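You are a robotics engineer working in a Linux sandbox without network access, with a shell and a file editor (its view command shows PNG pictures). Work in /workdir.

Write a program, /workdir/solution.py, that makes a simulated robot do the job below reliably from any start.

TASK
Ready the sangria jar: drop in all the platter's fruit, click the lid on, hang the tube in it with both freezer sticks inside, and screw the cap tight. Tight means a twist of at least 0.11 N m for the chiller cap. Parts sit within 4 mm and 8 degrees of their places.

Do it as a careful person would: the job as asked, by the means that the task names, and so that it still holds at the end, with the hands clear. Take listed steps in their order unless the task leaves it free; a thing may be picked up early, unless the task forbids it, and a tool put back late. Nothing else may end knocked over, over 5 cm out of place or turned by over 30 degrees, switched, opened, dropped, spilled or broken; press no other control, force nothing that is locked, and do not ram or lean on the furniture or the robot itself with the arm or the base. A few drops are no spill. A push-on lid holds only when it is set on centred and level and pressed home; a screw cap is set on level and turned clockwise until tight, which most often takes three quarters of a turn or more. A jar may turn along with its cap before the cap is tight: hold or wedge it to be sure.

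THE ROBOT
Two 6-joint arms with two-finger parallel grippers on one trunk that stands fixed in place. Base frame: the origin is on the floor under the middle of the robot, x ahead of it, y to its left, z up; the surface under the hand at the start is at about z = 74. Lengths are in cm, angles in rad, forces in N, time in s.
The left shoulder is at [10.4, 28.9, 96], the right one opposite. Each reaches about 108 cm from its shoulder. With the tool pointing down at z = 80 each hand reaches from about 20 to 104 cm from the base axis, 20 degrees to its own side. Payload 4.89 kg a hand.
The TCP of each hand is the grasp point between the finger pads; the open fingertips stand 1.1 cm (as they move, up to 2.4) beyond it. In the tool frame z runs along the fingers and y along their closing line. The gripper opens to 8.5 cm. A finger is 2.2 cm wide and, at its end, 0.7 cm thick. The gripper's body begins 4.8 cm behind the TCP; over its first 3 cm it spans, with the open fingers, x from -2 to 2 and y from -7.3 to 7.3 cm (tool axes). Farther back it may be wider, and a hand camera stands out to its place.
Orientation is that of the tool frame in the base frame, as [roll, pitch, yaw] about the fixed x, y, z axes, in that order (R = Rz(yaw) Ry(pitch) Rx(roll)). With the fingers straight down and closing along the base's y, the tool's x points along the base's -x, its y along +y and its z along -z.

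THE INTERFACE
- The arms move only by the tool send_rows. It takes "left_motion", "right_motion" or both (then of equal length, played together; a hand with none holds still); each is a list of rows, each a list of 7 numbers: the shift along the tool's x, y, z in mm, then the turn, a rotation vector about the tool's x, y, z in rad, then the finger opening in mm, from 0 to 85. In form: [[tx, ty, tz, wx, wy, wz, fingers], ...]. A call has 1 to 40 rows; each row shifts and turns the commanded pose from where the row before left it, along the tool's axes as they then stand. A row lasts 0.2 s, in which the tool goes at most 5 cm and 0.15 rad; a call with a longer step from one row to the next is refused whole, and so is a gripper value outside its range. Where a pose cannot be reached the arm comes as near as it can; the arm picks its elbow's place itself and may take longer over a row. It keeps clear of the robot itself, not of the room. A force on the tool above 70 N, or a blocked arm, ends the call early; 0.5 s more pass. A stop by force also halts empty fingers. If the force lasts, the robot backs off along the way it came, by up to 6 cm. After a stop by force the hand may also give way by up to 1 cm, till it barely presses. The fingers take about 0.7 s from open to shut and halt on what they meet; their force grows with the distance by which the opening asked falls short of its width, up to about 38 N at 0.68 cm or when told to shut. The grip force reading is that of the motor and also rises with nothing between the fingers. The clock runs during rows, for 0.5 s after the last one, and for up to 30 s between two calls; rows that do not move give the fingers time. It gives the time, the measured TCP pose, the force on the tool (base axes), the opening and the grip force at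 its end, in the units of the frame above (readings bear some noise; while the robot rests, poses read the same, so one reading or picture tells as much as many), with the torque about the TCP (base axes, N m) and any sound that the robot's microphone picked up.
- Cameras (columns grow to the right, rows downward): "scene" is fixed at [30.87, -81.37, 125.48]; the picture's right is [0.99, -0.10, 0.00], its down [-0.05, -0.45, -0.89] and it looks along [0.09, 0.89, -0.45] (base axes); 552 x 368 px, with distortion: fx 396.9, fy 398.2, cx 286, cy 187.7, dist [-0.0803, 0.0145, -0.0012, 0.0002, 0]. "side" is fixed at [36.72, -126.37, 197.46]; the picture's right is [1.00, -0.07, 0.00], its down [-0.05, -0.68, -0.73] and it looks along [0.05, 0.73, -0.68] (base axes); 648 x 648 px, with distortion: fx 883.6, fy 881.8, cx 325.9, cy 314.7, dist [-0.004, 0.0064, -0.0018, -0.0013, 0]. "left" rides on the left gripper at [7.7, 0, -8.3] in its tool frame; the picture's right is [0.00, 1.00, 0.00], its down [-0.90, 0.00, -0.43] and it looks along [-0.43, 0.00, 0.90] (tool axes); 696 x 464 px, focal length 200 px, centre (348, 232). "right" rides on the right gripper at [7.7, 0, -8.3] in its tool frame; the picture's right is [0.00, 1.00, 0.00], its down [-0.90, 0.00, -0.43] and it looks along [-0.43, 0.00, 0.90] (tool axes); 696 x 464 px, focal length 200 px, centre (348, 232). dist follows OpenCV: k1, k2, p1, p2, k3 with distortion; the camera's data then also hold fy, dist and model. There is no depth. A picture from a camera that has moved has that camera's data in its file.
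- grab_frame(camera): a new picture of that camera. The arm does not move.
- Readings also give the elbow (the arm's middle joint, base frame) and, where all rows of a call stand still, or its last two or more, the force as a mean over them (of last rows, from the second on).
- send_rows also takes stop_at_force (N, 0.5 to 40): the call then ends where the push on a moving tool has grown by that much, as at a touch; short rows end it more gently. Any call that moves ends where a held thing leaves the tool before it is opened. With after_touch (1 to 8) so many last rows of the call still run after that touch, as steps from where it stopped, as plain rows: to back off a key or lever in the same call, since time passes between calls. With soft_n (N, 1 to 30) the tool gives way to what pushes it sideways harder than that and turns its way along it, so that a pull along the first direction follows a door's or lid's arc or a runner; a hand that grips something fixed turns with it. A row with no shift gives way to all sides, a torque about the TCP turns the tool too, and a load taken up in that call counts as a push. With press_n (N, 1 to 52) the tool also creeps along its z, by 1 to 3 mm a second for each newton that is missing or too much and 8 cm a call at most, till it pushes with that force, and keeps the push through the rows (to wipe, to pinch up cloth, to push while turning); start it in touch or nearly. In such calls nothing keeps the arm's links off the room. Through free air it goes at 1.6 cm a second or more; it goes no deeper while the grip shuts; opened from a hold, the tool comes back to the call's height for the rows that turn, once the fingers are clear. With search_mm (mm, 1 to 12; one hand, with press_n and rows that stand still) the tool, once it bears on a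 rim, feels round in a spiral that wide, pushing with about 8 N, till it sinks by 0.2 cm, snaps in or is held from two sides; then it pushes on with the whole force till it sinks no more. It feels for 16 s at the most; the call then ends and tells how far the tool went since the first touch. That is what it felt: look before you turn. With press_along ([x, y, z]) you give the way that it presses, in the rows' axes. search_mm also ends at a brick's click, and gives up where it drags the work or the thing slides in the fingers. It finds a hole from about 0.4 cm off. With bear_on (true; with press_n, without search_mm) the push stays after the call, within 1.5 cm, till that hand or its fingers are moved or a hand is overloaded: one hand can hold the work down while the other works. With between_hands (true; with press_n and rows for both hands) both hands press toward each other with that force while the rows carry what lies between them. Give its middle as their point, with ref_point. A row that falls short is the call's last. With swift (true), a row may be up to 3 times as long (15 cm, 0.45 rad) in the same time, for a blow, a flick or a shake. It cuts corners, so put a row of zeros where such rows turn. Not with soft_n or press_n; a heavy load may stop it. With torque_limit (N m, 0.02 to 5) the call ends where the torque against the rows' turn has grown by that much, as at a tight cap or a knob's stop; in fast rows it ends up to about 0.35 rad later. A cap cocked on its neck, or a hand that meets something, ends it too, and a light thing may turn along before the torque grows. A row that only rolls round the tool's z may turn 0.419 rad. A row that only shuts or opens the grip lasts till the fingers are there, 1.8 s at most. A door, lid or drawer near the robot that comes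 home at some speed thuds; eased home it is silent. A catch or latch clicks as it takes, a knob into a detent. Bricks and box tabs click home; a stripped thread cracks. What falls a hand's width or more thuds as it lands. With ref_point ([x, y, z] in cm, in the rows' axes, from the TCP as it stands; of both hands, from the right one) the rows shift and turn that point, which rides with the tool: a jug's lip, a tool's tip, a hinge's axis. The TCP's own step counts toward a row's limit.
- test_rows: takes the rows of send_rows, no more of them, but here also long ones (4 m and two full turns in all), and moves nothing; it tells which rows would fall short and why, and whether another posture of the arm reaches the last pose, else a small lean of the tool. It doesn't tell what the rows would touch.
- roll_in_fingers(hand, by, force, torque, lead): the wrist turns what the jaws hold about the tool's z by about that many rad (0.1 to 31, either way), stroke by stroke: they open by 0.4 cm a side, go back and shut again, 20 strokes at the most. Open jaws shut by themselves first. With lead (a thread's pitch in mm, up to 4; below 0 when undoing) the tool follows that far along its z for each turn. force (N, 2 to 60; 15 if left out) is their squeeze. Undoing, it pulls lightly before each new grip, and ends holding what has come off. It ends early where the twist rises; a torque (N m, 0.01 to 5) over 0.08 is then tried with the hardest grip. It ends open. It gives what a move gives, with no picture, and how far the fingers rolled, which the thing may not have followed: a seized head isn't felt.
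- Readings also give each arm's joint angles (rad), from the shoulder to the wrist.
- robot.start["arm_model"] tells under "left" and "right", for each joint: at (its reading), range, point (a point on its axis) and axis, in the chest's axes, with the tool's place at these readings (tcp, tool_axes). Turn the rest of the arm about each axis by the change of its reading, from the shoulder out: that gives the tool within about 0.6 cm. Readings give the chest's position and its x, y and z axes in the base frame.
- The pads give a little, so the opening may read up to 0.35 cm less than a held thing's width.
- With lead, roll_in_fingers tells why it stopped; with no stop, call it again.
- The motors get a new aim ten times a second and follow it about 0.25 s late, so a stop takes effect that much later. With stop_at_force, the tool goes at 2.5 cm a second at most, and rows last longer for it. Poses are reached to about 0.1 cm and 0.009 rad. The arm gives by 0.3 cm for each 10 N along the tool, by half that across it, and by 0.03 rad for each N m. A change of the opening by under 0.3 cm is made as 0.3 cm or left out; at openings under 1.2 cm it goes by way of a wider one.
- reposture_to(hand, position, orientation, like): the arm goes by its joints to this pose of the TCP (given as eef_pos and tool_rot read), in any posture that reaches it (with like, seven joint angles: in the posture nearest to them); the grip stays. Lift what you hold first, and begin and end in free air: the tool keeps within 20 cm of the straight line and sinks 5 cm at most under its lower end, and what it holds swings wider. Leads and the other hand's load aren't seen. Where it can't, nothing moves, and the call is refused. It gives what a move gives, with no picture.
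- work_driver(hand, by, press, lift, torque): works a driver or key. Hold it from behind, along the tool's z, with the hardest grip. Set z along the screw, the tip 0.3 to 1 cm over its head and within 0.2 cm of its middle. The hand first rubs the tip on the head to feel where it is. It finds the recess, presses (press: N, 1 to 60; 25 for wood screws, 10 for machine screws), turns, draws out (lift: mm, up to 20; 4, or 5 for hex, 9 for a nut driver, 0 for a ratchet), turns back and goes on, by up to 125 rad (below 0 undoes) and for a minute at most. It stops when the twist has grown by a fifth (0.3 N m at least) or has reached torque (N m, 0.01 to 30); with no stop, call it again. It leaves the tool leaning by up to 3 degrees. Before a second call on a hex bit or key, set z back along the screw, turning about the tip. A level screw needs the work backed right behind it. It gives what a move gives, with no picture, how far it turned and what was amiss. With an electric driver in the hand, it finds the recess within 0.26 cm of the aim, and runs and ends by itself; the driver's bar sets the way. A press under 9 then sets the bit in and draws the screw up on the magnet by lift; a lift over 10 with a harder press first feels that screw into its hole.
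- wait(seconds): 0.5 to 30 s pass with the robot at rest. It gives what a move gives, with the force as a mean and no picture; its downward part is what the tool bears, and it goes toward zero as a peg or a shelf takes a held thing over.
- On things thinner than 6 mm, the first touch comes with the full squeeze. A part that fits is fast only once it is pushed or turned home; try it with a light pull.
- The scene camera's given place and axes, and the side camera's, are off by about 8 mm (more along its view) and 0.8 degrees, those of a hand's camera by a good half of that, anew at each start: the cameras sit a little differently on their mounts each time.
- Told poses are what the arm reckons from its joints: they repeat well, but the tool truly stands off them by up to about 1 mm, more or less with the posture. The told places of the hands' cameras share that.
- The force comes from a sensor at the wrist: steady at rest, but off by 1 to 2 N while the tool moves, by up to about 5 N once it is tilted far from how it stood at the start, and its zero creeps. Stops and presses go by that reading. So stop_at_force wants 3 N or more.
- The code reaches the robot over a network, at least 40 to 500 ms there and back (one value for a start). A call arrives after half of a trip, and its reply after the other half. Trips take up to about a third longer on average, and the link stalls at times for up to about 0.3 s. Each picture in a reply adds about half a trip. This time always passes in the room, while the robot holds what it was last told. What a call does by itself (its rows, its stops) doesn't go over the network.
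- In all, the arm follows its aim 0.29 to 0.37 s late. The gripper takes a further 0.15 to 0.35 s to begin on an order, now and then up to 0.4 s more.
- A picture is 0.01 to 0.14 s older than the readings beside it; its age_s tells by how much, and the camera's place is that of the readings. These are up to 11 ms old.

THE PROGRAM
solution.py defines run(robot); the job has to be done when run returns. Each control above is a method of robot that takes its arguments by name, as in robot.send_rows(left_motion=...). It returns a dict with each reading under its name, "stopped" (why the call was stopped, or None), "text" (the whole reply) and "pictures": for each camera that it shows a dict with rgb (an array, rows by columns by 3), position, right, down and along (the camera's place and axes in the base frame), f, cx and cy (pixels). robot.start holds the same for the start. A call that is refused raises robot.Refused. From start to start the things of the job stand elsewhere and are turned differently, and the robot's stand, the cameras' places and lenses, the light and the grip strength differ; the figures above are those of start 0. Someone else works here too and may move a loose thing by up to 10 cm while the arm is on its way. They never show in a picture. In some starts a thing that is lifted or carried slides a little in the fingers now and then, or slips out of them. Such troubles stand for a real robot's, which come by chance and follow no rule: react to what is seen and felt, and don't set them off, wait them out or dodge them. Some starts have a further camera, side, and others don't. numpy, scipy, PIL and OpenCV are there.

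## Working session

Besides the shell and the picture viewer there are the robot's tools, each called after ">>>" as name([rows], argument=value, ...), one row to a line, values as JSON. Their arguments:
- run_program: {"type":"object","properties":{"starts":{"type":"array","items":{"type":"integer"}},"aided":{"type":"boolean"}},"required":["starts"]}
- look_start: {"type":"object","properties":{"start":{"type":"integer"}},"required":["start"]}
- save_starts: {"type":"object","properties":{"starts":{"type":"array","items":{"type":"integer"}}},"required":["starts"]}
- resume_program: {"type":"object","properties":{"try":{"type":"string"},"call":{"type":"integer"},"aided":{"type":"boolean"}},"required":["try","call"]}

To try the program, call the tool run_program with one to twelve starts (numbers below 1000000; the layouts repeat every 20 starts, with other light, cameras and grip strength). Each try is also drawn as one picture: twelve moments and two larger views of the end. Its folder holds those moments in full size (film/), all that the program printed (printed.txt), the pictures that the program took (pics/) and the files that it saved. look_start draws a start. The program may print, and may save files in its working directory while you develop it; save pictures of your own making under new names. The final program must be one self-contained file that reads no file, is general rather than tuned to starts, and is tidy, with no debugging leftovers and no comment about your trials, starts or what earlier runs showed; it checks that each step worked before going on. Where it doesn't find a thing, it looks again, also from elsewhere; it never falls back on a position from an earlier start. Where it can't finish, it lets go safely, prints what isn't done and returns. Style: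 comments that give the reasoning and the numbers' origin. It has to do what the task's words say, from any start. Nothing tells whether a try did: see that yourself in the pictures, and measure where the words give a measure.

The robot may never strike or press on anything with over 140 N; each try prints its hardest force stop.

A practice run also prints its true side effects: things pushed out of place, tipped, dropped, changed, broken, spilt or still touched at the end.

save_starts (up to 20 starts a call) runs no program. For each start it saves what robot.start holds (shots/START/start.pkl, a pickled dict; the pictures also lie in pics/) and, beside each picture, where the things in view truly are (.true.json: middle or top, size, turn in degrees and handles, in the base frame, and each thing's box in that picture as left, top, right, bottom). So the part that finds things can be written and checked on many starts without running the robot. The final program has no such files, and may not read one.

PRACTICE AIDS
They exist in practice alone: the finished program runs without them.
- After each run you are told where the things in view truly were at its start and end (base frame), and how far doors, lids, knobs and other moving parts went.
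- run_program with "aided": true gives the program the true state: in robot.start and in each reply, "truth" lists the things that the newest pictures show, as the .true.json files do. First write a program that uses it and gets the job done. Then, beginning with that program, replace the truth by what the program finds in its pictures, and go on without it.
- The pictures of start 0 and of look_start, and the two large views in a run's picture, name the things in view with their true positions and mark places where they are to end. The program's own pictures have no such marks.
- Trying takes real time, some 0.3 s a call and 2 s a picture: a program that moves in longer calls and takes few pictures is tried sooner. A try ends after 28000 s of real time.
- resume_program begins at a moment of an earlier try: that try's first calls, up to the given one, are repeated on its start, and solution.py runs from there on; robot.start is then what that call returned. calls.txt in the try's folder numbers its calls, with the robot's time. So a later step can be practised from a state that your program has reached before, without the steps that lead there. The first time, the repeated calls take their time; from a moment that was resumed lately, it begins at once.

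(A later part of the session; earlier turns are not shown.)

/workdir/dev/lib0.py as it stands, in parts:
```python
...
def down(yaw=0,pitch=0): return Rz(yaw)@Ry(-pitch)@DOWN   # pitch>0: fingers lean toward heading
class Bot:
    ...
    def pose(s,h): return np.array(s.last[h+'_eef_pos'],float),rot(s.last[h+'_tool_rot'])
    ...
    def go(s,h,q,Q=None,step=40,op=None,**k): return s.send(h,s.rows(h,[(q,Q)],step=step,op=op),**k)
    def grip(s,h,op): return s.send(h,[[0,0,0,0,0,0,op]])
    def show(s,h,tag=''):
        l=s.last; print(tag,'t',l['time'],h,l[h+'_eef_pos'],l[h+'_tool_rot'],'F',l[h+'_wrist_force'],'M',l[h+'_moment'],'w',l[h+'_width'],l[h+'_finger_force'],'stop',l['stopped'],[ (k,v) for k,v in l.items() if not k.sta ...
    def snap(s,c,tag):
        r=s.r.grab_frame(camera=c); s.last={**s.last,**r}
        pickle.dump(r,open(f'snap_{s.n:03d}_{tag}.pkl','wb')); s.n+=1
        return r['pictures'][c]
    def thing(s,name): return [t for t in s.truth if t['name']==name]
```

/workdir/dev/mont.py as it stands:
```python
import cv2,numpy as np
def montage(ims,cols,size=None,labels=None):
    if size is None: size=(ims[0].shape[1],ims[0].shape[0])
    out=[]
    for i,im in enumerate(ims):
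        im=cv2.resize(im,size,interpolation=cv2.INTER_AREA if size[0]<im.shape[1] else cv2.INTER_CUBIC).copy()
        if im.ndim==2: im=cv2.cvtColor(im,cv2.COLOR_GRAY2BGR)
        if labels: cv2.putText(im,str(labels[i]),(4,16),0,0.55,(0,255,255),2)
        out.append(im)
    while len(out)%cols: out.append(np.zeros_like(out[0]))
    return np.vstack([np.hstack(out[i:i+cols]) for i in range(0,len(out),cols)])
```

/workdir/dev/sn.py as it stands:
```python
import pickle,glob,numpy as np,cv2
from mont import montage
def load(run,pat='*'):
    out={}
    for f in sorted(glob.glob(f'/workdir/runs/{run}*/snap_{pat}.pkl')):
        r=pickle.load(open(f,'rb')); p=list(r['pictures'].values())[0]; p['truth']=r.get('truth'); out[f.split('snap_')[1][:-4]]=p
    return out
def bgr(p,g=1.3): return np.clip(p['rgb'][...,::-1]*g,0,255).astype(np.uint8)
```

```bash
cd /workdir; cut -c1-190 runs/005_start0/printed.txt | head -56; cd dev; python3 -c "
from sn import *
S=load('005')
ks=[k for k in S]
cv2.imwrite('a.png',montage([bgr(S[k])[110:370,218:478] for k in ks],5,(380,380),ks))
"
```

```text
orange chunk0 t 9.5 left [40.94, 32.46, 77.28] [-3.136, 0.003, -2.248] F [0.2, 0.2, 0.4] M [-0.03, 0.05, 0.01] w 2.31 33.6 stop None []
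 t 11.4 left [40.93, 32.33, 100.03] [3.14, 0.0, -2.257] F [0.3, 0.1, -0.2] M [-0.01, 0.04, -0.01] w 2.31 33.3 stop None []
 t 14.8 left [31.87, 1.74, 92.52] [-3.141, 0.002, -3.138] F [-0.2, -0.2, 0.4] M [0.03, 0.0, 0.0] w 2.31 33.4 stop None []
rel t 16.3 left [31.88, 1.74, 92.52] [3.14, 0.002, 3.136] F [-0.3, 0.1, 0.3] M [0.0, -0.03, 0.0] w 4.52 0.0 stop None [('heard', 'thud')]
 t 17.4 left [31.96, 1.68, 99.98] [-3.141, 0.002, -3.138] F [0.4, -0.2, -0.4] M [0.04, 0.07, -0.01] w 4.52 0.1 stop None []
orange chunk1 t 24.2 left [49.44, 20.15, 77.31] [-3.14, 0.005, -2.74] F [-0.3, -0.5, 1.1] M [0.08, 0.0, 0.0] w 2.71 38.0 stop None []
 t 26.1 left [49.53, 20.04, 100.0] [3.142, 0.004, -2.74] F [0.0, -0.4, -0.1] M [0.08, 0.01, -0.02] w 2.71 37.9 stop None []
 t 29.4 left [31.92, 1.75, 92.57] [-3.138, 0.002, 3.136] F [0.4, 0.2, 0.4] M [-0.03, 0.07, 0.01] w 2.71 37.6 stop None []
rel t 30.7 left [31.93, 1.75, 92.57] [-3.138, 0.002, 3.136] F [0.4, 0.1, 0.8] M [-0.02, 0.07, 0.01] w 4.49 0.1 stop None [('heard', 'thud')]
 t 31.8 left [31.93, 1.69, 100.0] [-3.142, 0.0, -3.138] F [0.3, -0.2, -0.1] M [0.04, 0.07, 0.0] w 4.49 0.1 stop None []
orange chunk0 t 39.0 left [55.17, 27.18, 77.33] [-3.14, 0.003, -2.06] F [0.1, -0.1, 1.0] M [0.04, 0.02, 0.0] w 2.44 31.9 stop None []
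 t 40.9 left [55.34, 27.27, 100.03] [3.138, -0.008, -2.059] F [0.1, -0.3, -0.1] M [0.06, 0.04, 0.0] w 2.44 32.1 stop None []
 t 44.6 left [31.93, 1.7, 92.51] [-3.136, 0.0, 3.14] F [-0.3, -0.1, 0.8] M [0.04, -0.02, -0.01] w 2.44 31.6 stop None []
rel t 45.8 left [31.95, 1.69, 92.5] [-3.138, -0.002, 3.14] F [0.2, 0.1, 0.6] M [0.0, 0.05, -0.01] w 4.52 0.0 stop None [('heard', 'thud')]
 t 46.9 left [31.81, 1.64, 100.03] [-3.142, 0.005, -3.134] F [0.2, -0.3, -0.1] M [0.04, 0.02, -0.01] w 4.52 0.1 stop None []
apple chunk1 t 53.7 left [41.84, 26.46, 77.29] [3.138, 0.002, 3.129] F [0.1, -0.1, 1.0] M [0.01, 0.04, -0.02] w 3.07 37.4 stop None []
 t 55.6 left [41.96, 26.48, 99.98] [-3.136, -0.002, 3.121] F [-0.3, -0.2, -0.3] M [0.03, -0.01, -0.02] w 3.07 37.7 stop None []
 t 58.9 left [31.87, 1.69, 92.51] [-3.136, -0.002, -3.136] F [0.2, -0.2, 0.6] M [0.05, 0.05, 0.01] w 3.07 38.0 stop None []
rel t 60.1 left [31.88, 1.68, 92.5] [3.138, 0.0, -3.137] F [0.2, 0.0, 0.5] M [0.0, 0.05, 0.02] w 4.55 0.0 stop None []
 t 61.2 left [31.95, 1.79, 99.96] [-3.136, -0.001, 3.138] F [0.1, -0.5, -0.1] M [0.09, 0.02, -0.02] w 4.55 0.0 stop None []
apple chunk0 t 69.1 left [47.93, 33.38, 77.26] [3.14, 0.002, -1.878] F [0.5, 0.0, 0.4] M [0.0, 0.08, -0.02] w 2.64 35.9 stop None []
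 t 71.0 left [47.8, 33.42, 100.03] [-3.14, -0.002, -1.885] F [0.4, 0.1, -0.1] M [0.01, 0.07, 0.0] w 2.64 36.1 stop None []
 t 74.6 left [31.98, 1.74, 92.55] [-3.135, -0.001, -3.138] F [-0.5, 0.1, 0.6] M [-0.02, -0.05, -0.01] w 2.64 36.1 stop None []
rel t 76.3 left [32.0, 1.73, 92.55] [-3.135, -0.001, -3.138] F [0.0, 0.1, 0.5] M [-0.02, 0.03, 0.0] w 4.49 0.1 stop None [('heard', 'thud')]
 t 77.4 left [31.86, 1.65, 99.94] [3.141, 0.0, -3.138] F [0.2, -0.1, 0.0] M [0.02, 0.04, -0.02] w 4.49 0.1 stop None []
small strawberry1 t 84.9 left [42.58, 19.29, 77.28] [-3.138, 0.0, -3.14] F [0.0, -0.1, 0.6] M [0.02, 0.01, -0.01] w 2.08 23.6 stop None []
 t 86.8 left [42.51, 19.31, 100.02] [-3.141, 0.0, -3.14] F [0.2, -0.5, -0.2] M [0.11, 0.02, -0.02] w 2.08 21.0 stop None []
 t 90.0 left [31.98, 1.76, 92.54] [-3.138, 0.0, -3.138] F [0.0, -0.1, 0.6] M [0.03, 0.02, 0.0] w 2.08 21.0 stop None []
rel t 91.5 left [31.99, 1.75, 92.53] [-3.138, 0.0, -3.138] F [0.1, 0.0, 0.4] M [0.03, 0.03, 0.01] w 4.52 0.1 stop None [('heard', 'thud')]
 t 92.6 left [31.87, 1.67, 99.98] [-3.142, -0.002, 3.137] F [0.4, -0.3, 0.3] M [0.03, 0.07, 0.0] w 4.52 0.1 stop None []
small strawberry0 t 99.6 left [48.63, 26.49, 77.3] [3.14, 0.002, 3.136] F [0.0, 0.0, 1.5] M [0.03, 0.05, -0.01] w 2.28 22.6 stop None []
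 t 101.5 left [48.59, 26.48, 100.0] [3.14, -0.002, -3.138] F [0.3, -0.3, -0.3] M [0.05, 0.05, -0.01] w 2.05 21.7 stop None []
 t 105.0 left [32.04, 1.7, 92.59] [-3.14, 0.004, -3.138] F [-0.3, 0.2, 0.0] M [0.01, 0.0, -0.01] w 2.05 21.3 stop None []
rel t 106.3 left [32.05, 1.69, 92.56] [-3.142, 0.004, -3.138] F [0.0, -0.3, 0.6] M [0.08, 0.03, -0.02] w 4.49 0.0 stop None [('heard', 'thud')]
 t 107.3 left [31.86, 1.76, 99.99] [-3.137, -0.002, -3.14] F [0.0, 0.4, 0.2] M [-0.05, 0.01, -0.01] w 4.49 0.0 stop None []
small strawberry1 t 114.8 left [54.39, 34.69, 77.41] [-3.14, 0.0, -3.14] F [-0.1, 0.0, 3.3] M [0.0, 0.05, -0.01] w 2.21 22.5 stop None []
 t 116.7 left [54.33, 34.69, 99.91] [-3.142, -0.002, -3.14] F [0.0, -0.2, -0.2] M [0.02, 0.03, -0.03] w 2.08 21.2 stop None []
 t 120.5 left [31.95, 1.75, 92.57] [-3.14, 0.004, -3.14] F [0.0, -0.1, 0.5] M [0.03, 0.03, 0.01] w 2.08 21.5 stop None []
rel t 121.8 left [31.97, 1.75, 92.56] [-3.14, 0.003, 3.135] F [0.2, 0.0, 0.4] M [0.01, 0.05, -0.02] w 4.52 0.0 stop None [('heard', 'thud')]
 t 122.8 left [31.93, 1.71, 99.97] [-3.14, 0.003, -3.14] F [0.4, -0.3, 0.2] M [0.06, 0.05, -0.02] w 4.52 0.0 stop None []
jar lid t 134.6 right [50.06, -6.42, 77.9] [-3.142, 0.005, 3.141] F [-0.4, -0.5, -0.4] M [0.07, -0.06, 0.03] w 4.32 37.5 stop None []
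 t 139.6 right [31.96, 1.67, 96.61] [3.14, -0.002, 3.141] F [0.3, -0.2, -0.6] M [0.04, 0.06, 0.03] w 4.32 37.4 stop None []
press t 140.6 right [31.89, 1.69, 96.24] [3.14, -0.002, 3.141] F [-0.2, -0.1, -0.8] M [0.03, -0.04, 0.03] w 4.32 37.3 stop None []
press t 141.4 right [31.92, 1.81, 96.04] [-3.133, 0.007, -3.141] F [-0.3, -0.3, -0.3] M [0.06, -0.02, 0.04] w 4.32 37.9 stop None []
press t 142.3 right [31.91, 1.68, 95.88] [3.14, -0.002, -3.141] F [-0.1, -0.7, -0.6] M [0.11, -0.01, 0.02] w 4.32 37.5 stop None []
press t 143.2 right [31.91, 1.66, 95.76] [3.14, -0.002, -3.141] F [0.0, -0.8, -0.8] M [0.13, 0.01, 0.02] w 4.32 37.1 stop None []
press t 144.1 right [31.92, 1.66, 95.55] [3.14, -0.002, -3.141] F [0.4, -0.6, -0.1] M [0.1, 0.0, 0.02] w 4.32 37.4 stop None []
press t 144.9 right [31.9, 1.76, 95.56] [-3.141, 0.0, -3.141] F [2.0, -1.1, -0.5] M [0.07, -0.13, 0.06] w 4.32 37.1 stop None []
press t 145.8 right [31.93, 1.67, 95.25] [3.14, 0.0, -3.141] F [2.9, 0.2, 0.0] M [0.11, -0.06, 0.04] w 4.32 37.1 stop None []
press t 146.7 right [31.93, 1.69, 95.22] [3.14, 0.003, 3.142] F [3.6, -0.2, 1.8] M [0.08, -0.16, 0.04] w 4.32 37.2 stop None []
press t 147.6 right [31.94, 1.7, 95.21] [3.14, 0.003, 3.142] F [3.6, -1.2, 6.5] M [0.06, -0.1, 0.03] w 4.32 37.6 stop None []
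press t 148.4 right [31.94, 1.74, 95.19] [-3.138, 0.003, 3.14] F [4.1, -2.2, 13.5] M [0.04, -0.09, 0.03] w 4.32 37.9 stop None []
press t 149.3 right [31.98, 1.7, 94.96] [-3.142, 0.001, 3.137] F [4.6, -2.3, 21.1] M [0.01, -0.1, -0.11] w 4.32 37.8 stop None [('heard', 'snap')]
press t 150.2 right [31.91, 1.72, 94.71] [-3.142, 0.001, 3.137] F [4.5, -2.7, 25.0] M [0.0, 0.01, -0.12] w 4.32 37.3 stop None []
press t 151.1 right [31.9, 1.71, 94.71] [-3.142, 0.003, 3.138] F [4.5, -3.6, 30.7] M [-0.15, -0.01, -0.16] w 4.32 37.5 stop None []
press t 152.0 right [31.9, 1.72, 94.7] [3.142, 0.0, -3.141] F [2.7, -6.4, 43.6] M [-0.04, -0.07, -0.15] w 4.32 37.4 stop None []
```

View /workdir/dev/a.png

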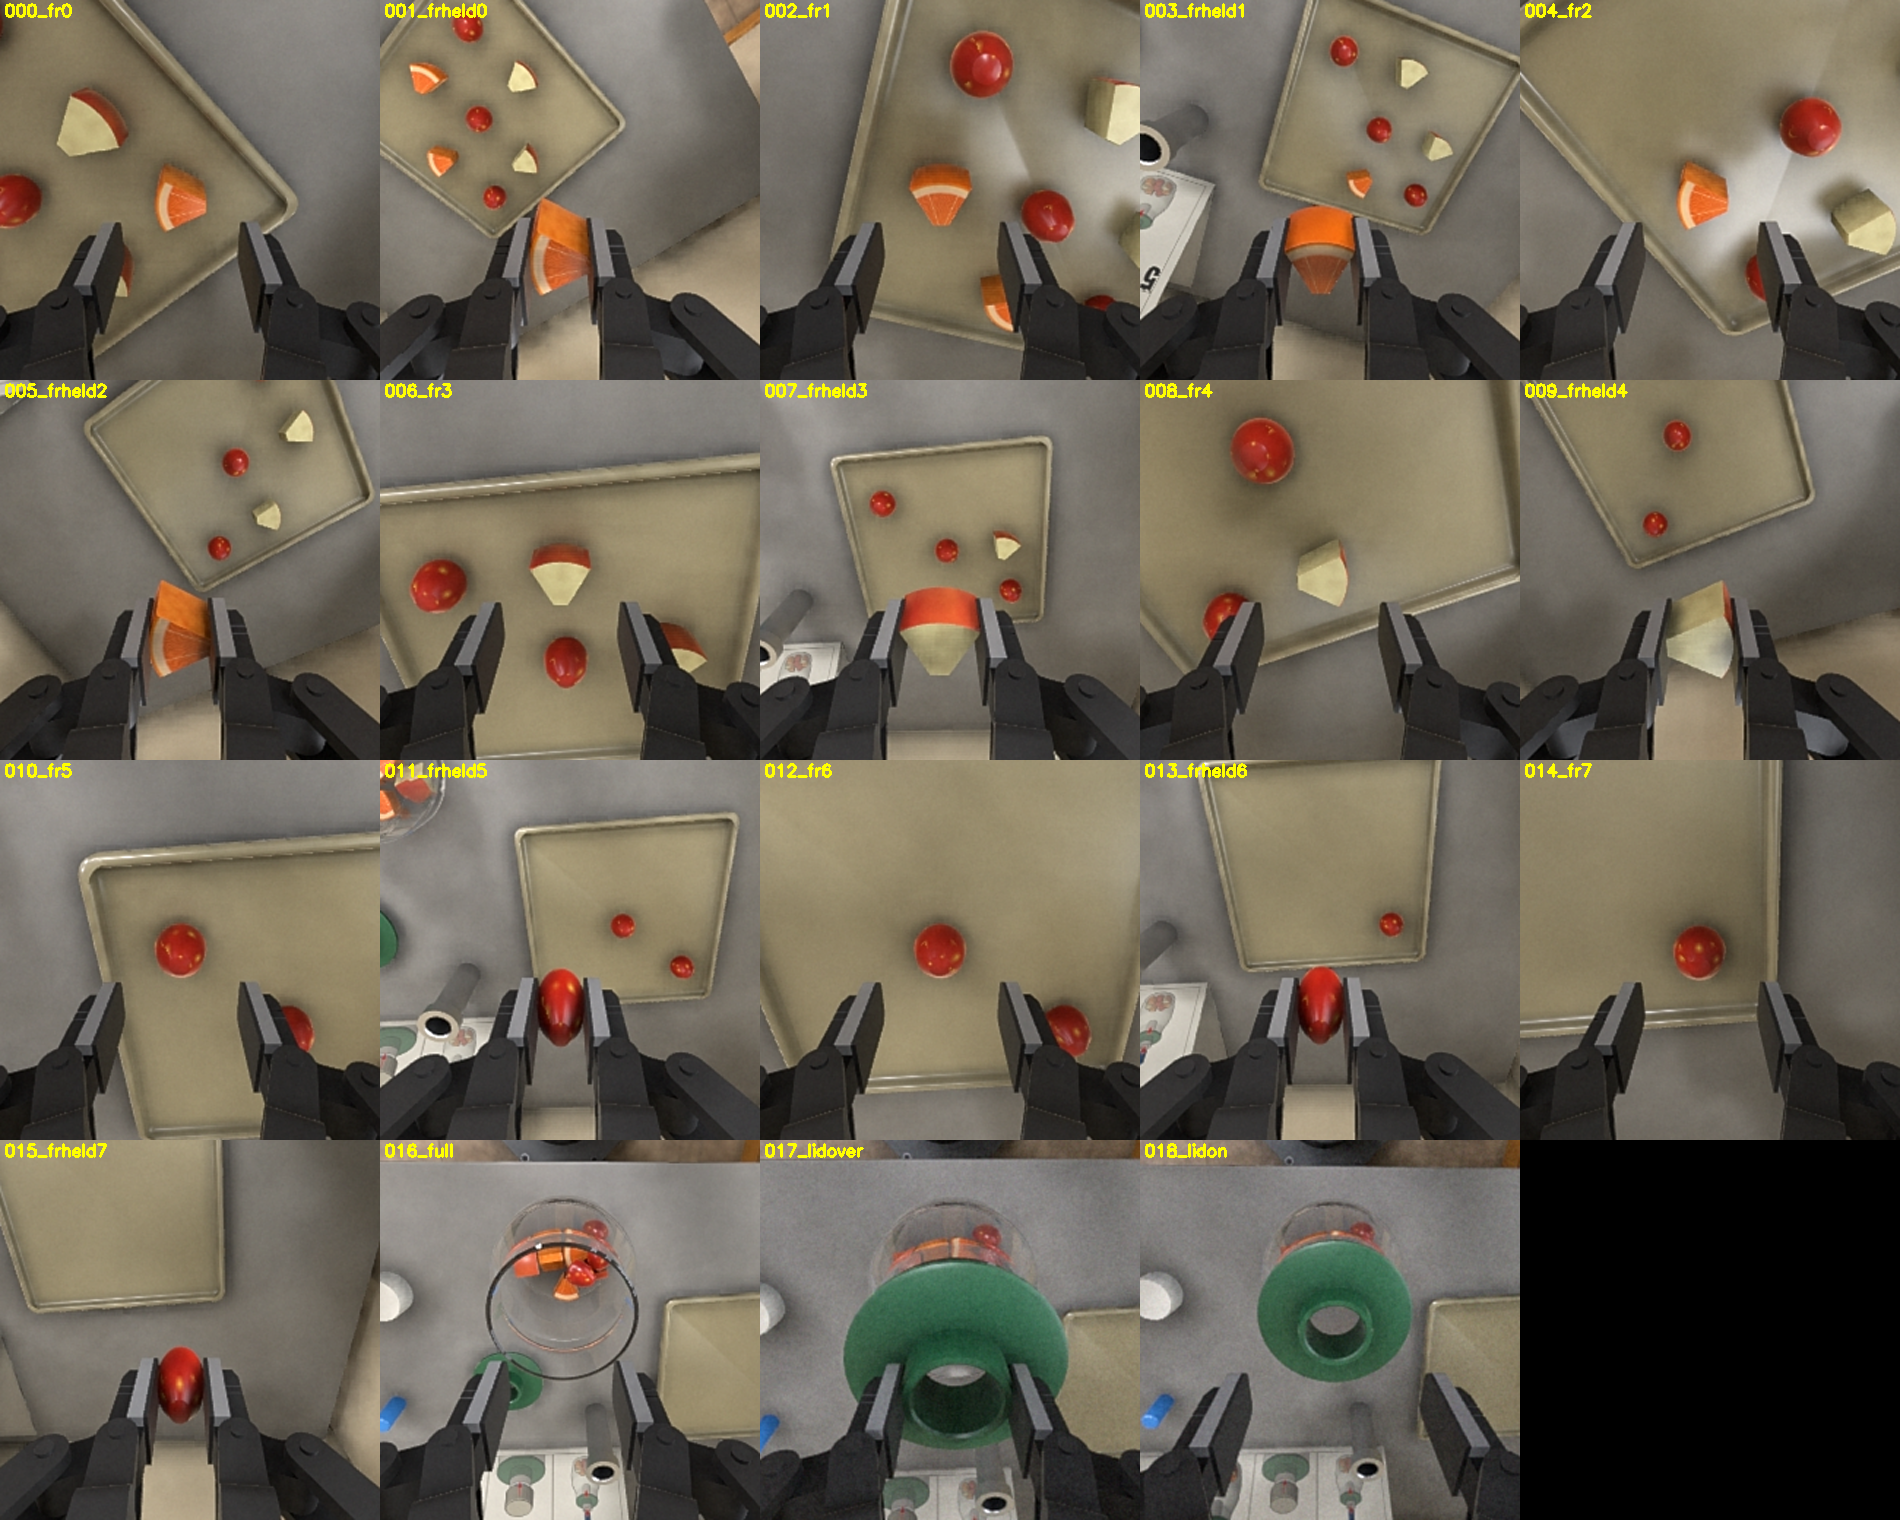

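```bash
cd /workdir; cat dev/lib0.py > solution.py; cat >> solution.py <<'E'
def wrap(a,p=2*np.pi): return (a+p/2)%p-p/2
def run(robot):
    b=Bot(robot); J=np.array(b.thing('sangria jar')[0]['centre'][:2])
    b.go('right',[50,-30,108],down())
    h='left'
    fr=[t for t in b.truth if 'straw' in t['name']]
    key=int(round(J[0]))
    ws={32:[29,28.3,27.6],58:[27,26.3,25.6],38:[25,24,23]}[key]
    for i,t in enumerate(fr):
        x,y,_=t['centre']; yaw=0
        b.go(h,[x,y,100],down(yaw),op=45); b.go(h,[x,y,82],down(yaw))
        b.go(h,[x,y,77.3],down(yaw),step=12); b.grip(h,35); b.grip(h,ws[i]); b.show(h,str(ws[i])); b.last=robot.wait(seconds=1); b.show(h)
        b.go(h,[x,y,100],down(yaw)); b.show(h); b.snap(h,'frheld%d'%i)
        b.go(h,[*J,100],down(0)); b.go(h,[*J,92.5],down(0)); b.show(h)
        b.grip(h,45); b.show(h,'rel'); b.go(h,[*J,100],down(0))
E
```

```text
(no output)
```

>>> run_program(starts=[0,1,2], aided=true)

```text
start 0: the program ran to its end; ended at 55 s after 37 calls; force stops 0; side effects: none; picture: runs/006_start0/film.png
truly, at the start (base frame, cm): sangria jar middle [31.9, 1.7, 83.0], turned 153.0 degrees; orange chunk middle [40.9, 32.4, 75.7], turned -129.0 degrees; orange chunk middle [49.5, 20.1, 75.7], turned 113.0 degrees; orange chunk middle [55.2, 27.2, 75.7], turned -118.0 degrees; apple chunk middle [41.9, 26.4, 75.7], turned 89.0 degrees; apple chunk middle [47.9, 33.4, 75.7], turned 72.0 degrees; small strawberry middle [42.6, 19.3, 75.9], turned -159.0 degrees; small strawberry middle [48.6, 26.5, 75.9], turned -89.0 degrees; small strawberry middle [54.4, 34.7, 75.9], turned 50.0 degrees; chiller tube middle [56.0, 6.3, 79.3], turned 94.0 degrees; freezer stick middle [54.2, -23.2, 76.4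], turned 46.0 degrees; freezer stick middle [46.0, -35.7, 76.4], turned 155.0 degrees; jar lid middle [50.0, -6.4, 75.6], turned 155.0 degrees; chiller cap middle [36.9, -19.9, 75.4], turned 132.0 degrees; leaflet middle [73.9, -10.0, 87.3], turned -88.0 degrees; fruit platter middle [48.5, 26.8, 74.7], turned -86.0 degrees
truly, at the end (base frame, cm): sangria jar middle [31.9, 1.7, 83.0], turned 153.0 degrees; orange chunk middle [40.9, 32.4, 75.7], turned -129.0 degrees; orange chunk middle [49.5, 20.1, 75.7], turned 113.0 degrees; orange chunk middle [55.2, 27.2, 75.7], turned -118.0 degrees; apple chunk middle [41.9, 26.4, 75.7], turned 89.0 degrees; apple chunk middle [47.9, 33.4, 75.7], turned 72.0 degrees; small strawberry middle [31.9, 1.7, 76.2], turned -165.0 degrees; small strawberry middle [34.6, 0.2, 76.1], turned 141.0 degrees; small strawberry middle [31.7, -1.4, 76.1], turned -33.0 degrees; chiller tube middle [56.0, 6.3, 79.3], turned 94.0 degrees; freezer stick middle [54.2, -23.2, 76.4], turned 46.0 degrees; freezer stick middle [46.0, -35.7, 76.4], turned 155.0 degrees; jar lid middle [50.0, -6.4, 75.6], turned 155.0 degrees; chiller cap middle [36.9, -19.9, 75.4], turned 132.0 degrees; fruit platter middle [48.5, 26.8, 74.7], turned -86.0 degrees; leaflet middle [73.9, -10.0, 87.3], turned -88.0 degrees
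29 t 9.9 left [42.64, 19.26, 77.35] [-3.141, 0.0, -3.135] F [0.2, 0.1, 0.9] M [-0.01, 0.02, 0.0] w 2.97 0.1 stop None []
 t 11.5 left [42.64, 19.26, 77.35] [-3.141, 0.0, -3.135] F [0.0, 0.4, 0.9] M [-0.06, 0.01, 0.01] w 2.97 0.0 stop None []
 t 13.3 left [42.54, 19.4, 100.02] [-3.14, 0.004, 3.14] F [0.0, -0.2, 0.1] M [0.05, 0.01, 0.0] w 2.97 0.1 stop None []
 t 16.4 left [31.89, 1.68, 92.45] [3.141, -0.005, 3.14] F [0.2, 0.2, 0.5] M [-0.05, 0.03, 0.0] w 2.97 0.8 stop None []
rel t 17.9 left [31.9, 1.67, 92.45] [-3.14, -0.004, 3.14] F [0.0, -0.1, 0.5] M [0.0, 0.0, 0.01] w 4.52 0.2 stop None [('heard', 'thud')]
28.3 t 26.9 left [48.57, 26.54, 77.31] [3.14, -0.002, -3.136] F [0.4, -0.2, 0.4] M [0.04, 0.06, -0.01] w 2.9 1.8 stop None []
 t 28.4 left [48.57, 26.54, 77.31] [3.14, -0.002, -3.136] F [0.4, -0.3, 0.1] M [0.06, 0.07, -0.01] w 2.9 2.0 stop None []
 t 30.3 left [48.57, 26.48, 100.04] [-3.142, 0.007, 3.138] F [0.0, -0.2, -0.5] M [0.04, 0.02, -0.02] w 2.9 1.1 stop None []
 t 33.8 left [31.95, 1.76, 92.49] [-3.14, -0.002, -3.137] F [-0.4, 0.0, 0.5] M [-0.01, -0.03, -0.01] w 2.9 1.9 stop None []
rel t 35.0 left [31.97, 1.75, 92.47] [-3.14, -0.002, -3.137] F [-0.2, -0.2, 0.5] M [0.02, -0.01, -0.01] w 4.49 0.1 stop None [('heard', 'thud')]
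27.6 t 44.3 left [54.38, 34.66, 77.31] [-3.136, 0.004, -3.136] F [-0.4, 0.0, 0.6] M [0.01, -0.04, -0.01] w 2.81 5.8 stop None []
 t 45.9 left [54.38, 34.66, 77.31] [-3.136, 0.004, -3.136] F [0.1, 0.0, 1.1] M [0.02, 0.01, 0.0] w 2.81 5.9 stop None []
 t 47.9 left [54.48, 34.59, 100.07] [3.136, 0.0, 3.136] F [-0.2, -0.1, 0.0] M [0.02, 0.0, -0.01] w 2.81 5.3 stop None []
 t 51.9 left [31.89, 1.65, 92.55] [-3.135, -0.003, 3.138] F [0.5, 0.3, -0.1] M [-0.03, 0.09, 0.0] w 2.81 5.8 stop None []
rel t 53.2 left [31.9, 1.69, 92.5] [3.14, -0.002, 3.138] F [0.2, -0.1, 0.0] M [0.03, 0.04, 0.0] w 4.49 0.0 stop None [('heard', 'thud')]

start 1: the program ran to its end; ended at 58 s after 37 calls; force stops 0; side effects: none; picture: runs/006_start1/film.png
truly, at the start (base frame, cm): sangria jar middle [58.3, -6.3, 83.0], turned 7.0 degrees; orange chunk middle [44.1, 38.1, 75.7], turned -131.0 degrees; orange chunk middle [52.3, 25.5, 75.7], turned 111.0 degrees; orange chunk middle [58.3, 32.5, 75.7], turned -120.0 degrees; apple chunk middle [44.9, 32.0, 75.7], turned 87.0 degrees; apple chunk middle [51.1, 38.9, 75.7], turned 70.0 degrees; small strawberry middle [45.4, 25.0, 75.9], turned -161.0 degrees; small strawberry middle [51.6, 32.0, 75.9], turned -90.0 degrees; small strawberry middle [57.7, 40.0, 75.9], turned 48.0 degrees; chiller tube middle [43.5, 15.4, 79.3], turned -69.0 degrees; freezer stick middle [61.7, 9.7, 76.4], turned 13.0 degrees; freezer stick middle [47.3, -19.1, 76.4], turned 180.0 degrees; jar lid middle [41.4, 2.2, 75.6], turned 155.0 degrees; chiller cap middle [62.7, -27.7, 75.4], turned -42.0 degrees; fruit platter middle [51.6, 32.3, 74.7], turned -88.0 degrees; leaflet middle [83.5, 8.2, 87.3], turned -91.0 degrees
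truly, at the end (base frame, cm): sangria jar middle [58.3, -6.3, 83.0], turned 7.0 degrees; orange chunk middle [44.1, 38.1, 75.7], turned -131.0 degrees; orange chunk middle [52.3, 25.5, 75.7], turned 111.0 degrees; orange chunk middle [58.3, 32.5, 75.7], turned -120.0 degrees; apple chunk middle [44.9, 32.0, 75.7], turned 87.0 degrees; apple chunk middle [51.1, 38.9, 75.7], turned 70.0 degrees; small strawberry middle [56.7, -10.1, 76.2], turned 127.0 degrees; small strawberry middle [58.3, -6.5, 76.2], turned -91.0 degrees; small strawberry middle [57.4, -3.1, 76.1], turned 14.0 degrees; chiller tube middle [43.5, 15.4, 79.3], turned -69.0 degrees; freezer stick middle [61.7, 9.7, 76.4], turned 13.0 degrees; freezer stick middle [47.3, -19.1, 76.4], turned 180.0 degrees; jar lid middle [41.4, 2.2, 75.6], turned 155.0 degrees; chiller cap middle [62.7, -27.7, 75.4], turned -42.0 degrees; leaflet middle [83.5, 8.2, 87.3], turned -91.0 degrees; spritzer glass middle [54.5, -47.5, 78.2], turned -90.0 degrees
27 t 9.7 left [45.45, 25.02, 77.28] [-3.136, 0.007, 3.142] F [-0.7, -0.3, 0.4] M [0.06, -0.09, 0.0] w 2.83 2.1 stop None []
 t 11.3 left [45.45, 25.02, 77.28] [-3.136, 0.007, 3.142] F [-0.7, -0.2, 0.5] M [0.04, -0.1, 0.0] w 2.83 1.9 stop None []
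 t 13.3 left [45.42, 24.87, 99.98] [3.14, 0.0, 3.141] F [-0.1, 0.0, -0.8] M [0.01, -0.01, -0.02] w 2.83 1.9 stop None []
 t 17.0 left [58.31, -6.29, 92.58] [-3.135, -0.002, -3.141] F [-0.5, -0.7, -0.5] M [0.1, -0.07, 0.0] w 2.83 2.6 stop None []
rel t 18.5 left [58.32, -6.28, 92.57] [-3.135, -0.002, -3.141] F [-0.4, -0.3, -0.5] M [0.06, -0.05, 0.0] w 4.49 0.0 stop None [('heard', 'thud')]
26.3 t 28.2 left [51.6, 32.02, 77.29] [-3.14, 0.002, 3.142] F [-0.5, 0.1, -0.1] M [-0.02, -0.05, 0.0] w 2.83 6.1 stop None []
 t 29.8 left [51.6, 32.02, 77.29] [-3.14, 0.002, 3.142] F [-0.3, 0.2, -0.1] M [-0.02, -0.04, -0.01] w 2.83 6.0 stop None []
 t 31.7 left [51.64, 31.94, 99.95] [3.14, 0.002, -3.142] F [0.2, -0.2, -0.4] M [0.03, 0.03, -0.03] w 2.83 5.1 stop None []
 t 35.8 left [58.33, -6.3, 92.57] [-3.136, -0.004, 3.141] F [-0.4, -0.3, 0.0] M [0.05, -0.06, 0.0] w 2.83 4.6 stop None []
rel t 37.1 left [58.33, -6.3, 92.56] [-3.136, -0.004, 3.141] F [-0.6, -0.4, 0.2] M [0.05, -0.08, 0.0] w 4.56 0.0 stop None [('heard', 'thud')]
25.6 t 47.1 left [57.64, 40.08, 77.27] [3.14, 0.0, 3.142] F [-0.5, -0.5, 0.5] M [0.09, -0.06, -0.01] w 2.81 5.0 stop None []
 t 48.7 left [57.64, 40.08, 77.27] [3.14, 0.0, 3.142] F [-0.6, -0.4, 0.3] M [0.07, -0.08, -0.01] w 2.81 4.8 stop None []
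 t 50.6 left [57.64, 39.96, 99.99] [3.14, 0.002, 3.142] F [-0.4, -0.2, -0.8] M [0.02, -0.05, -0.02] w 2.81 4.5 stop None []
 t 55.1 left [58.32, -6.34, 92.49] [-3.14, 0.002, 3.141] F [-0.2, 0.2, -0.2] M [-0.04, -0.03, 0.0] w 2.81 5.1 stop None []
rel t 56.4 left [58.31, -6.33, 92.47] [-3.14, 0.002, 3.141] F [-0.1, 0.3, 0.4] M [-0.04, 0.0, -0.01] w 4.49 0.0 stop None [('heard', 'thud')]

start 2: the program ran to its end; ended at 59 s after 37 calls; force stops 0; side effects: none; picture: runs/006_start2/film.png
truly, at the start (base frame, cm): sangria jar middle [38.0, 1.0, 83.0], turned 166.0 degrees; orange chunk middle [35.8, 31.0, 75.7], turned -140.0 degrees; orange chunk middle [42.0, 17.4, 75.7], turned 102.0 degrees; orange chunk middle [49.0, 23.3, 75.7], turned -129.0 degrees; apple chunk middle [35.7, 25.0, 75.7], turned 78.0 degrees; apple chunk middle [42.9, 30.7, 75.7], turned 61.0 degrees; small strawberry middle [35.1, 17.9, 75.9], turned -170.0 degrees; small strawberry middle [42.3, 23.8, 75.9], turned -99.0 degrees; small strawberry middle [49.6, 30.8, 75.9], turned 40.0 degrees; chiller tube middle [27.5, -28.0, 79.3], turned -45.0 degrees; freezer stick middle [57.4, -30.2, 76.4], turned -67.0 degrees; freezer stick middle [45.0, -28.3, 76.4], turned 112.0 degrees; jar lid middle [41.9, -16.6, 75.6], turned -94.0 degrees; chiller cap middle [56.5, -7.1, 75.4], turned -14.0 degrees; leaflet middle [73.7, -3.7, 87.3], turned -93.0 degrees; fruit platter middle [42.3, 24.1, 74.7], turned -97.0 degrees
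truly, at the end (base frame, cm): sangria jar middle [38.0, 1.0, 83.0], turned 166.0 degrees; orange chunk middle [35.8, 31.0, 75.7], turned -140.0 degrees; orange chunk middle [42.0, 17.4, 75.7], turned 102.0 degrees; orange chunk middle [49.0, 23.3, 75.7], turned -129.0 degrees; apple chunk middle [35.7, 25.0, 75.7], turned 78.0 degrees; apple chunk middle [42.9, 30.7, 75.7], turned 61.0 degrees; small strawberry middle [38.9, -3.2, 76.2], turned -168.0 degrees; small strawberry middle [38.0, 1.1, 76.2], turned -117.0 degrees; small strawberry middle [35.3, -2.3, 76.1], turned -171.0 degrees; chiller tube middle [27.5, -28.0, 79.3], turned -45.0 degrees; freezer stick middle [57.4, -30.2, 76.4], turned -67.0 degrees; freezer stick middle [45.0, -28.3, 76.4], turned 112.0 degrees; jar lid middle [41.9, -16.6, 75.6], turned -94.0 degrees; chiller cap middle [56.5, -7.1, 75.4], turned -14.0 degrees; fruit platter middle [42.3, 24.1, 74.7], turned -97.0 degrees; leaflet middle [73.7, -3.7, 87.3], turned -93.0 degrees
25 t 10.2 left [35.06, 17.84, 77.25] [-3.14, 0.0, 3.142] F [0.2, -0.2, 0.5] M [0.05, 0.01, 0.0] w 2.76 7.2 stop None []
 t 11.8 left [35.05, 17.84, 77.25] [-3.14, 0.0, 3.142] F [0.1, -0.4, 0.4] M [0.08, 0.0, 0.01] w 2.76 6.6 stop None []
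 t 14.1 left [35.17, 17.88, 99.96] [-3.14, 0.002, 3.142] F [-0.3, 0.1, -0.2] M [0.0, -0.05, 0.0] w 2.76 6.8 stop None []
 t 17.3 left [37.98, 1.12, 92.51] [3.142, -0.002, -3.142] F [0.0, 0.2, 0.1] M [0.0, -0.02, 0.02] w 2.76 7.1 stop None []
rel t 18.7 left [37.98, 1.12, 92.52] [3.142, -0.002, -3.142] F [-0.1, -0.1, 0.4] M [0.04, -0.02, 0.01] w 4.56 0.1 stop None [('heard', 'thud')]
24 t 28.4 left [42.22, 23.82, 77.34] [-3.135, -0.003, -3.142] F [-0.1, 0.2, 0.4] M [-0.01, -0.02, 0.03] w 2.76 11.2 stop None []
 t 30.1 left [42.22, 23.82, 77.34] [-3.135, -0.003, -3.142] F [-0.2, -0.1, 0.3] M [0.03, -0.03, 0.02] w 2.76 10.7 stop None []
 t 32.1 left [42.35, 23.75, 99.95] [-3.141, -0.002, 3.141] F [0.4, -0.5, -0.1] M [0.08, 0.05, 0.0] w 2.76 10.8 stop None []
 t 35.6 left [37.98, 0.96, 92.56] [3.138, 0.004, -3.141] F [0.3, -0.1, -0.1] M [0.03, 0.05, 0.03] w 2.76 11.3 stop None []
rel t 37.0 left [38.0, 0.96, 92.54] [3.14, 0.004, -3.141] F [0.2, -0.2, 0.0] M [0.06, 0.04, 0.03] w 4.51 0.1 stop None [('heard', 'thud')]
23 t 48.1 left [49.53, 30.78, 77.26] [3.136, 0.0, -3.136] F [0.3, -0.4, 0.4] M [0.08, 0.03, 0.04] w 2.71 13.7 stop None []
 t 49.8 left [49.53, 30.78, 77.26] [3.136, 0.0, -3.136] F [0.2, 0.1, 0.2] M [0.02, 0.02, 0.04] w 2.71 13.9 stop None []
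 t 51.8 left [49.62, 30.86, 100.02] [3.141, 0.0, -3.141] F [-0.2, -0.3, -0.4] M [0.05, -0.04, -0.01] w 2.71 13.4 stop None []
 t 56.1 left [37.97, 1.09, 92.49] [3.141, -0.002, -3.141] F [0.3, -0.8, 0.4] M [0.13, 0.03, 0.04] w 2.71 13.0 stop None []
rel t 57.7 left [37.97, 1.09, 92.5] [3.141, -0.002, -3.141] F [0.0, -0.7, 0.8] M [0.13, 0.0, 0.03] w 4.49 0.0 stop None [('heard', 'thud')]
```

```bash
cd /workdir; tail -3 runs/005_start0/calls.txt; cat dev/lib0.py > solution.py; cat >> solution.py <<'E'
def run(robot):
    b=Bot.__new__(Bot); b.r=robot; b.last=robot.wait(seconds=0.5); b.open={'left':45,'right':70}; b.n=0
    b.truth=robot.grab_frame(camera='side')['truth']
    J=np.array([31.9,1.7]); h='right'
    def pick(xy,z,op,zc=100):
        x,y=xy
        b.go(h,[*b.pose(h)[0][:2],max(zc,b.pose(h)[0][2])],down(),op=op)
        b.go(h,[x,y,103],down(),op=op); b.go(h,[x,y,z+3],down()); b.go(h,[x,y,z],down(),step=10); b.grip(h,0); b.show(h,'pick')
        b.go(h,[x,y,zc],down())
    b.go('left',[32,22,100],down(-np.pi/2,1.2)); b.show('left')
    pick([56,6.3],85.2,70,109)
    b.go(h,[*J,109],down()); b.go(h,[*J,106.3],down(),step=10); b.snap(h,'tubeover'); b.snap('left','tubeoverL')
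    b.go(h,[*J,95.5],down(),step=5,stop_at_force=5); b.show(h,'tube in'); b.snap('left','tubeinL')
    b.grip(h,60); b.show(h); b.go(h,[*J,103],down()); b.snap(h,'tubein'); print([t for t in b.last['truth'] if 'tube' in t['name']])
    for xy in ([54.2,-23.2],[46,-35.7]):
        pick(xy,80.0,50,104)
        b.go(h,[*J,104],down()); b.go(h,[*J,102.5],down(),step=10); b.snap(h,'stickover')
        b.go(h,[*J,98.6],down(),step=5,stop_at_force=5); b.show(h,'stick in');b.snap('left','stickinL')
        b.grip(h,40); b.show(h); b.go(h,[*J,103],down()); b.snap(h,'stickin'); print([t for t in b.last['truth'] if 'stick' in t['name']])
    pick([36.9,-19.9],77.4,80,103)
    b.go(h,[*J,103],down()); b.go(h,[*J,100],down(),step=10); b.snap(h,'capover')
    b.go(h,[*J,95],down(),step=2,stop_at_force=5); b.show(h,'cap on');b.snap('left','caponL'); print([t for t in b.last['truth'] if 'cap' in t['name']])
E
```

```text
116 155.6 s send_rows
117 155.6 s grab_frame
118 155.7 s grab_frame
```

>>> resume_program(try="005_start0", call=118, aided=true)

```text
start 0: the program ran to its end; ended at 239 s after 57 calls; force stops 0; side effects: sg berry broken; sg berry broken; sg berry broken; sg cap is still touched; picture: runs/007_start0/film.png
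truly, at the start (base frame, cm): sangria jar middle [31.9, 1.7, 83.0], turned 153.0 degrees; orange chunk middle [40.9, 32.4, 75.7], turned -129.0 degrees; orange chunk middle [49.5, 20.1, 75.7], turned 113.0 degrees; orange chunk middle [55.2, 27.2, 75.7], turned -118.0 degrees; apple chunk middle [41.9, 26.4, 75.7], turned 89.0 degrees; apple chunk middle [47.9, 33.4, 75.7], turned 72.0 degrees; small strawberry middle [42.6, 19.3, 75.9], turned -159.0 degrees; small strawberry middle [48.6, 26.5, 75.9], turned -89.0 degrees; small strawberry middle [54.4, 34.7, 75.9], turned 50.0 degrees; chiller tube middle [56.0, 6.3, 79.3], turned 94.0 degrees; freezer stick middle [54.2, -23.2, 76.4], turned 46.0 degrees; freezer stick middle [46.0, -35.7, 76.4], turned 155.0 degrees; jar lid middle [50.0, -6.4, 75.6], turned 155.0 degrees; chiller cap middle [36.9, -19.9, 75.4], turned 132.0 degrees; leaflet middle [73.9, -10.0, 87.3], turned -88.0 degrees; fruit platter middle [48.5, 26.8, 74.7], turned -86.0 degrees
truly, at the end (base frame, cm): sangria jar middle [31.9, 1.7, 83.0], turned 153.0 degrees; chiller tube middle [31.9, 1.6, 90.5], turned 94.0 degrees; freezer stick middle [31.9, 1.7, 88.0], turned 48.0 degrees; freezer stick middle [31.9, 1.7, 92.8], turned 153.0 degrees; jar lid middle [31.9, 1.7, 92.8], turned 155.0 degrees; chiller cap middle [31.9, 1.7, 95.5], turned 133.0 degrees; fruit platter middle [48.5, 26.8, 74.7], turned -86.0 degrees
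e row's line, as far along as the tool got [('stopped in row 22 (right hand)', "the force on the tool changed by as much as was asked; the commanded pose now lies on the row's line, as far along as the tool got")]
 t 180.2 right [31.93, 1.74, 96.59] [3.141, 0.0, 3.141] F [0.2, -0.5, 0.0] M [0.07, 0.05, 0.02] w 6.07 0.1 stop None []
[{'name': 'chiller tube', 'centre': [32.0, 1.8, 90.5], 'size': [4.2, 4.2, 10.6], 'yaw': 93.0, 'tilt': 0, 'foot_top_z': [85.2, 95.8]}]
pick t 189.8 right [54.19, -23.24, 80.0] [-3.135, -0.002, 3.141] F [0.1, -0.2, 0.3] M [0.03, 0.02, 0.03] w 2.41 37.9 stop None []
stick in t 198.0 right [31.89, 1.73, 98.61] [-3.141, -0.003, 3.141] F [-0.3, -0.2, -0.2] M [0.03, -0.04, 0.02] w 2.41 37.7 stop None []
 t 199.6 right [31.89, 1.73, 98.6] [-3.141, -0.003, 3.141] F [-0.6, -0.5, 0.3] M [0.08, -0.08, 0.02] w 4.03 0.1 stop None []
[{'name': 'freezer stick', 'centre': [31.9, 1.7, 88.0], 'size': [2.4, 2.4, 4.8], 'yaw': 48.0, 'tilt': 0, 'foot_top_z': [85.6, 90.4]}, {'name': 'freezer stick', 'centre': [46.0, -35.7, 76.4], 'size': [2.4, 2.4, 4.8], 'yaw': 155.0, 'tilt': 0, 'foot_top_z': [74.0, 78.8]}]
pick t 210.4 right [46.0, -35.77, 79.99] [-3.14, 0.003, -3.14] F [0.0, -0.3, 0.4] M [0.05, 0.01, 0.04] w 2.41 38.1 stop None []
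stick in t 218.7 right [31.9, 1.67, 98.48] [-3.138, -0.002, -3.14] F [-0.2, -0.2, -0.1] M [0.03, -0.02, 0.03] w 2.41 38.2 stop None []
 t 220.1 right [31.89, 1.67, 98.49] [-3.138, -0.003, -3.14] F [-0.1, -0.3, 0.0] M [0.05, 0.0, 0.02] w 4.03 0.0 stop None []
[{'name': 'freezer stick', 'centre': [31.9, 1.7, 88.0], 'size': [2.4, 2.4, 4.8], 'yaw': 48.0, 'tilt': 0, 'foot_top_z': [85.6, 90.4]}, {'name': 'freezer stick', 'centre': [31.9, 1.7, 92.8], 'size': [2.4, 2.4, 4.8], 'yaw': 153.0, 'tilt': 0, 'foot_top_z': [90.4, 95.2]}]
pick t 230.3 right [36.88, -19.92, 77.4] [-3.138, 0.002, -3.142] F [0.1, -0.2, 0.4] M [0.04, 0.02, 0.01] w 5.15 38.1 stop None []
cap on t 239.2 right [31.91, 1.7, 97.42] [-3.14, 0.0, -3.141] F [-0.5, 1.4, 0.3] M [0.03, 0.04, 0.01] w 5.15 37.6 stop stopped in row 15 (right hand): the force on the tool changed by as much as was asked; the commanded pose now lies on the row's line, as far along as the tool got [('stopped in row 15 (right hand)', "the force on the tool changed by as much as was asked; the commanded pose now lies on the row's line, as far along as the tool got")]
[{'name': 'chiller cap', 'centre': [31.9, 1.7, 95.5], 'size': [5.3, 5.3, 2.9], 'yaw': 133.0, 'tilt': 0, 'foot_top_z': [94.1, 97.0]}]
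```

```bash
cd /workdir; cut -c1-170 runs/007_start0/printed.txt | head -4; tail -3 runs/007_start0/calls.txt; cd dev; python3 -c "
from sn import *
S=load('007')
ks=[k for k in S]
cv2.imwrite('a.png',montage([bgr(S[k])[130:350,238:458] if k[-1]!='L' else cv2.rotate(bgr(S[k])[40:260,238:458],cv2.ROTATE_180) for k in ks],4,(400,400),ks))
"
```

```text
 t 160.4 left [31.96, 21.97, 100.12] [-3.136, 1.199, 1.58] F [-1.9, -0.7, 1.4] M [0.14, -0.07, 0.27] w 4.52 0.0 stop None []
pick t 168.4 right [56.01, 6.34, 85.12] [3.138, 0.0, -3.142] F [-0.1, -0.5, 0.2] M [0.06, -0.01, 0.03] w 4.19 37.9 stop None []
tube in t 178.8 right [31.93, 1.74, 96.59] [3.141, 0.0, 3.141] F [0.5, -0.4, 0.4] M [0.08, 0.08, 0.03] w 4.19 38.0 stop stopped in row 22 (right hand): the force on the t
 t 180.2 right [31.93, 1.74, 96.59] [3.141, 0.0, 3.141] F [0.2, -0.5, 0.0] M [0.07, 0.05, 0.02] w 6.07 0.1 stop None []
173 235.6 s grab_frame
174 239.2 s send_rows
175 239.3 s grab_frame
```

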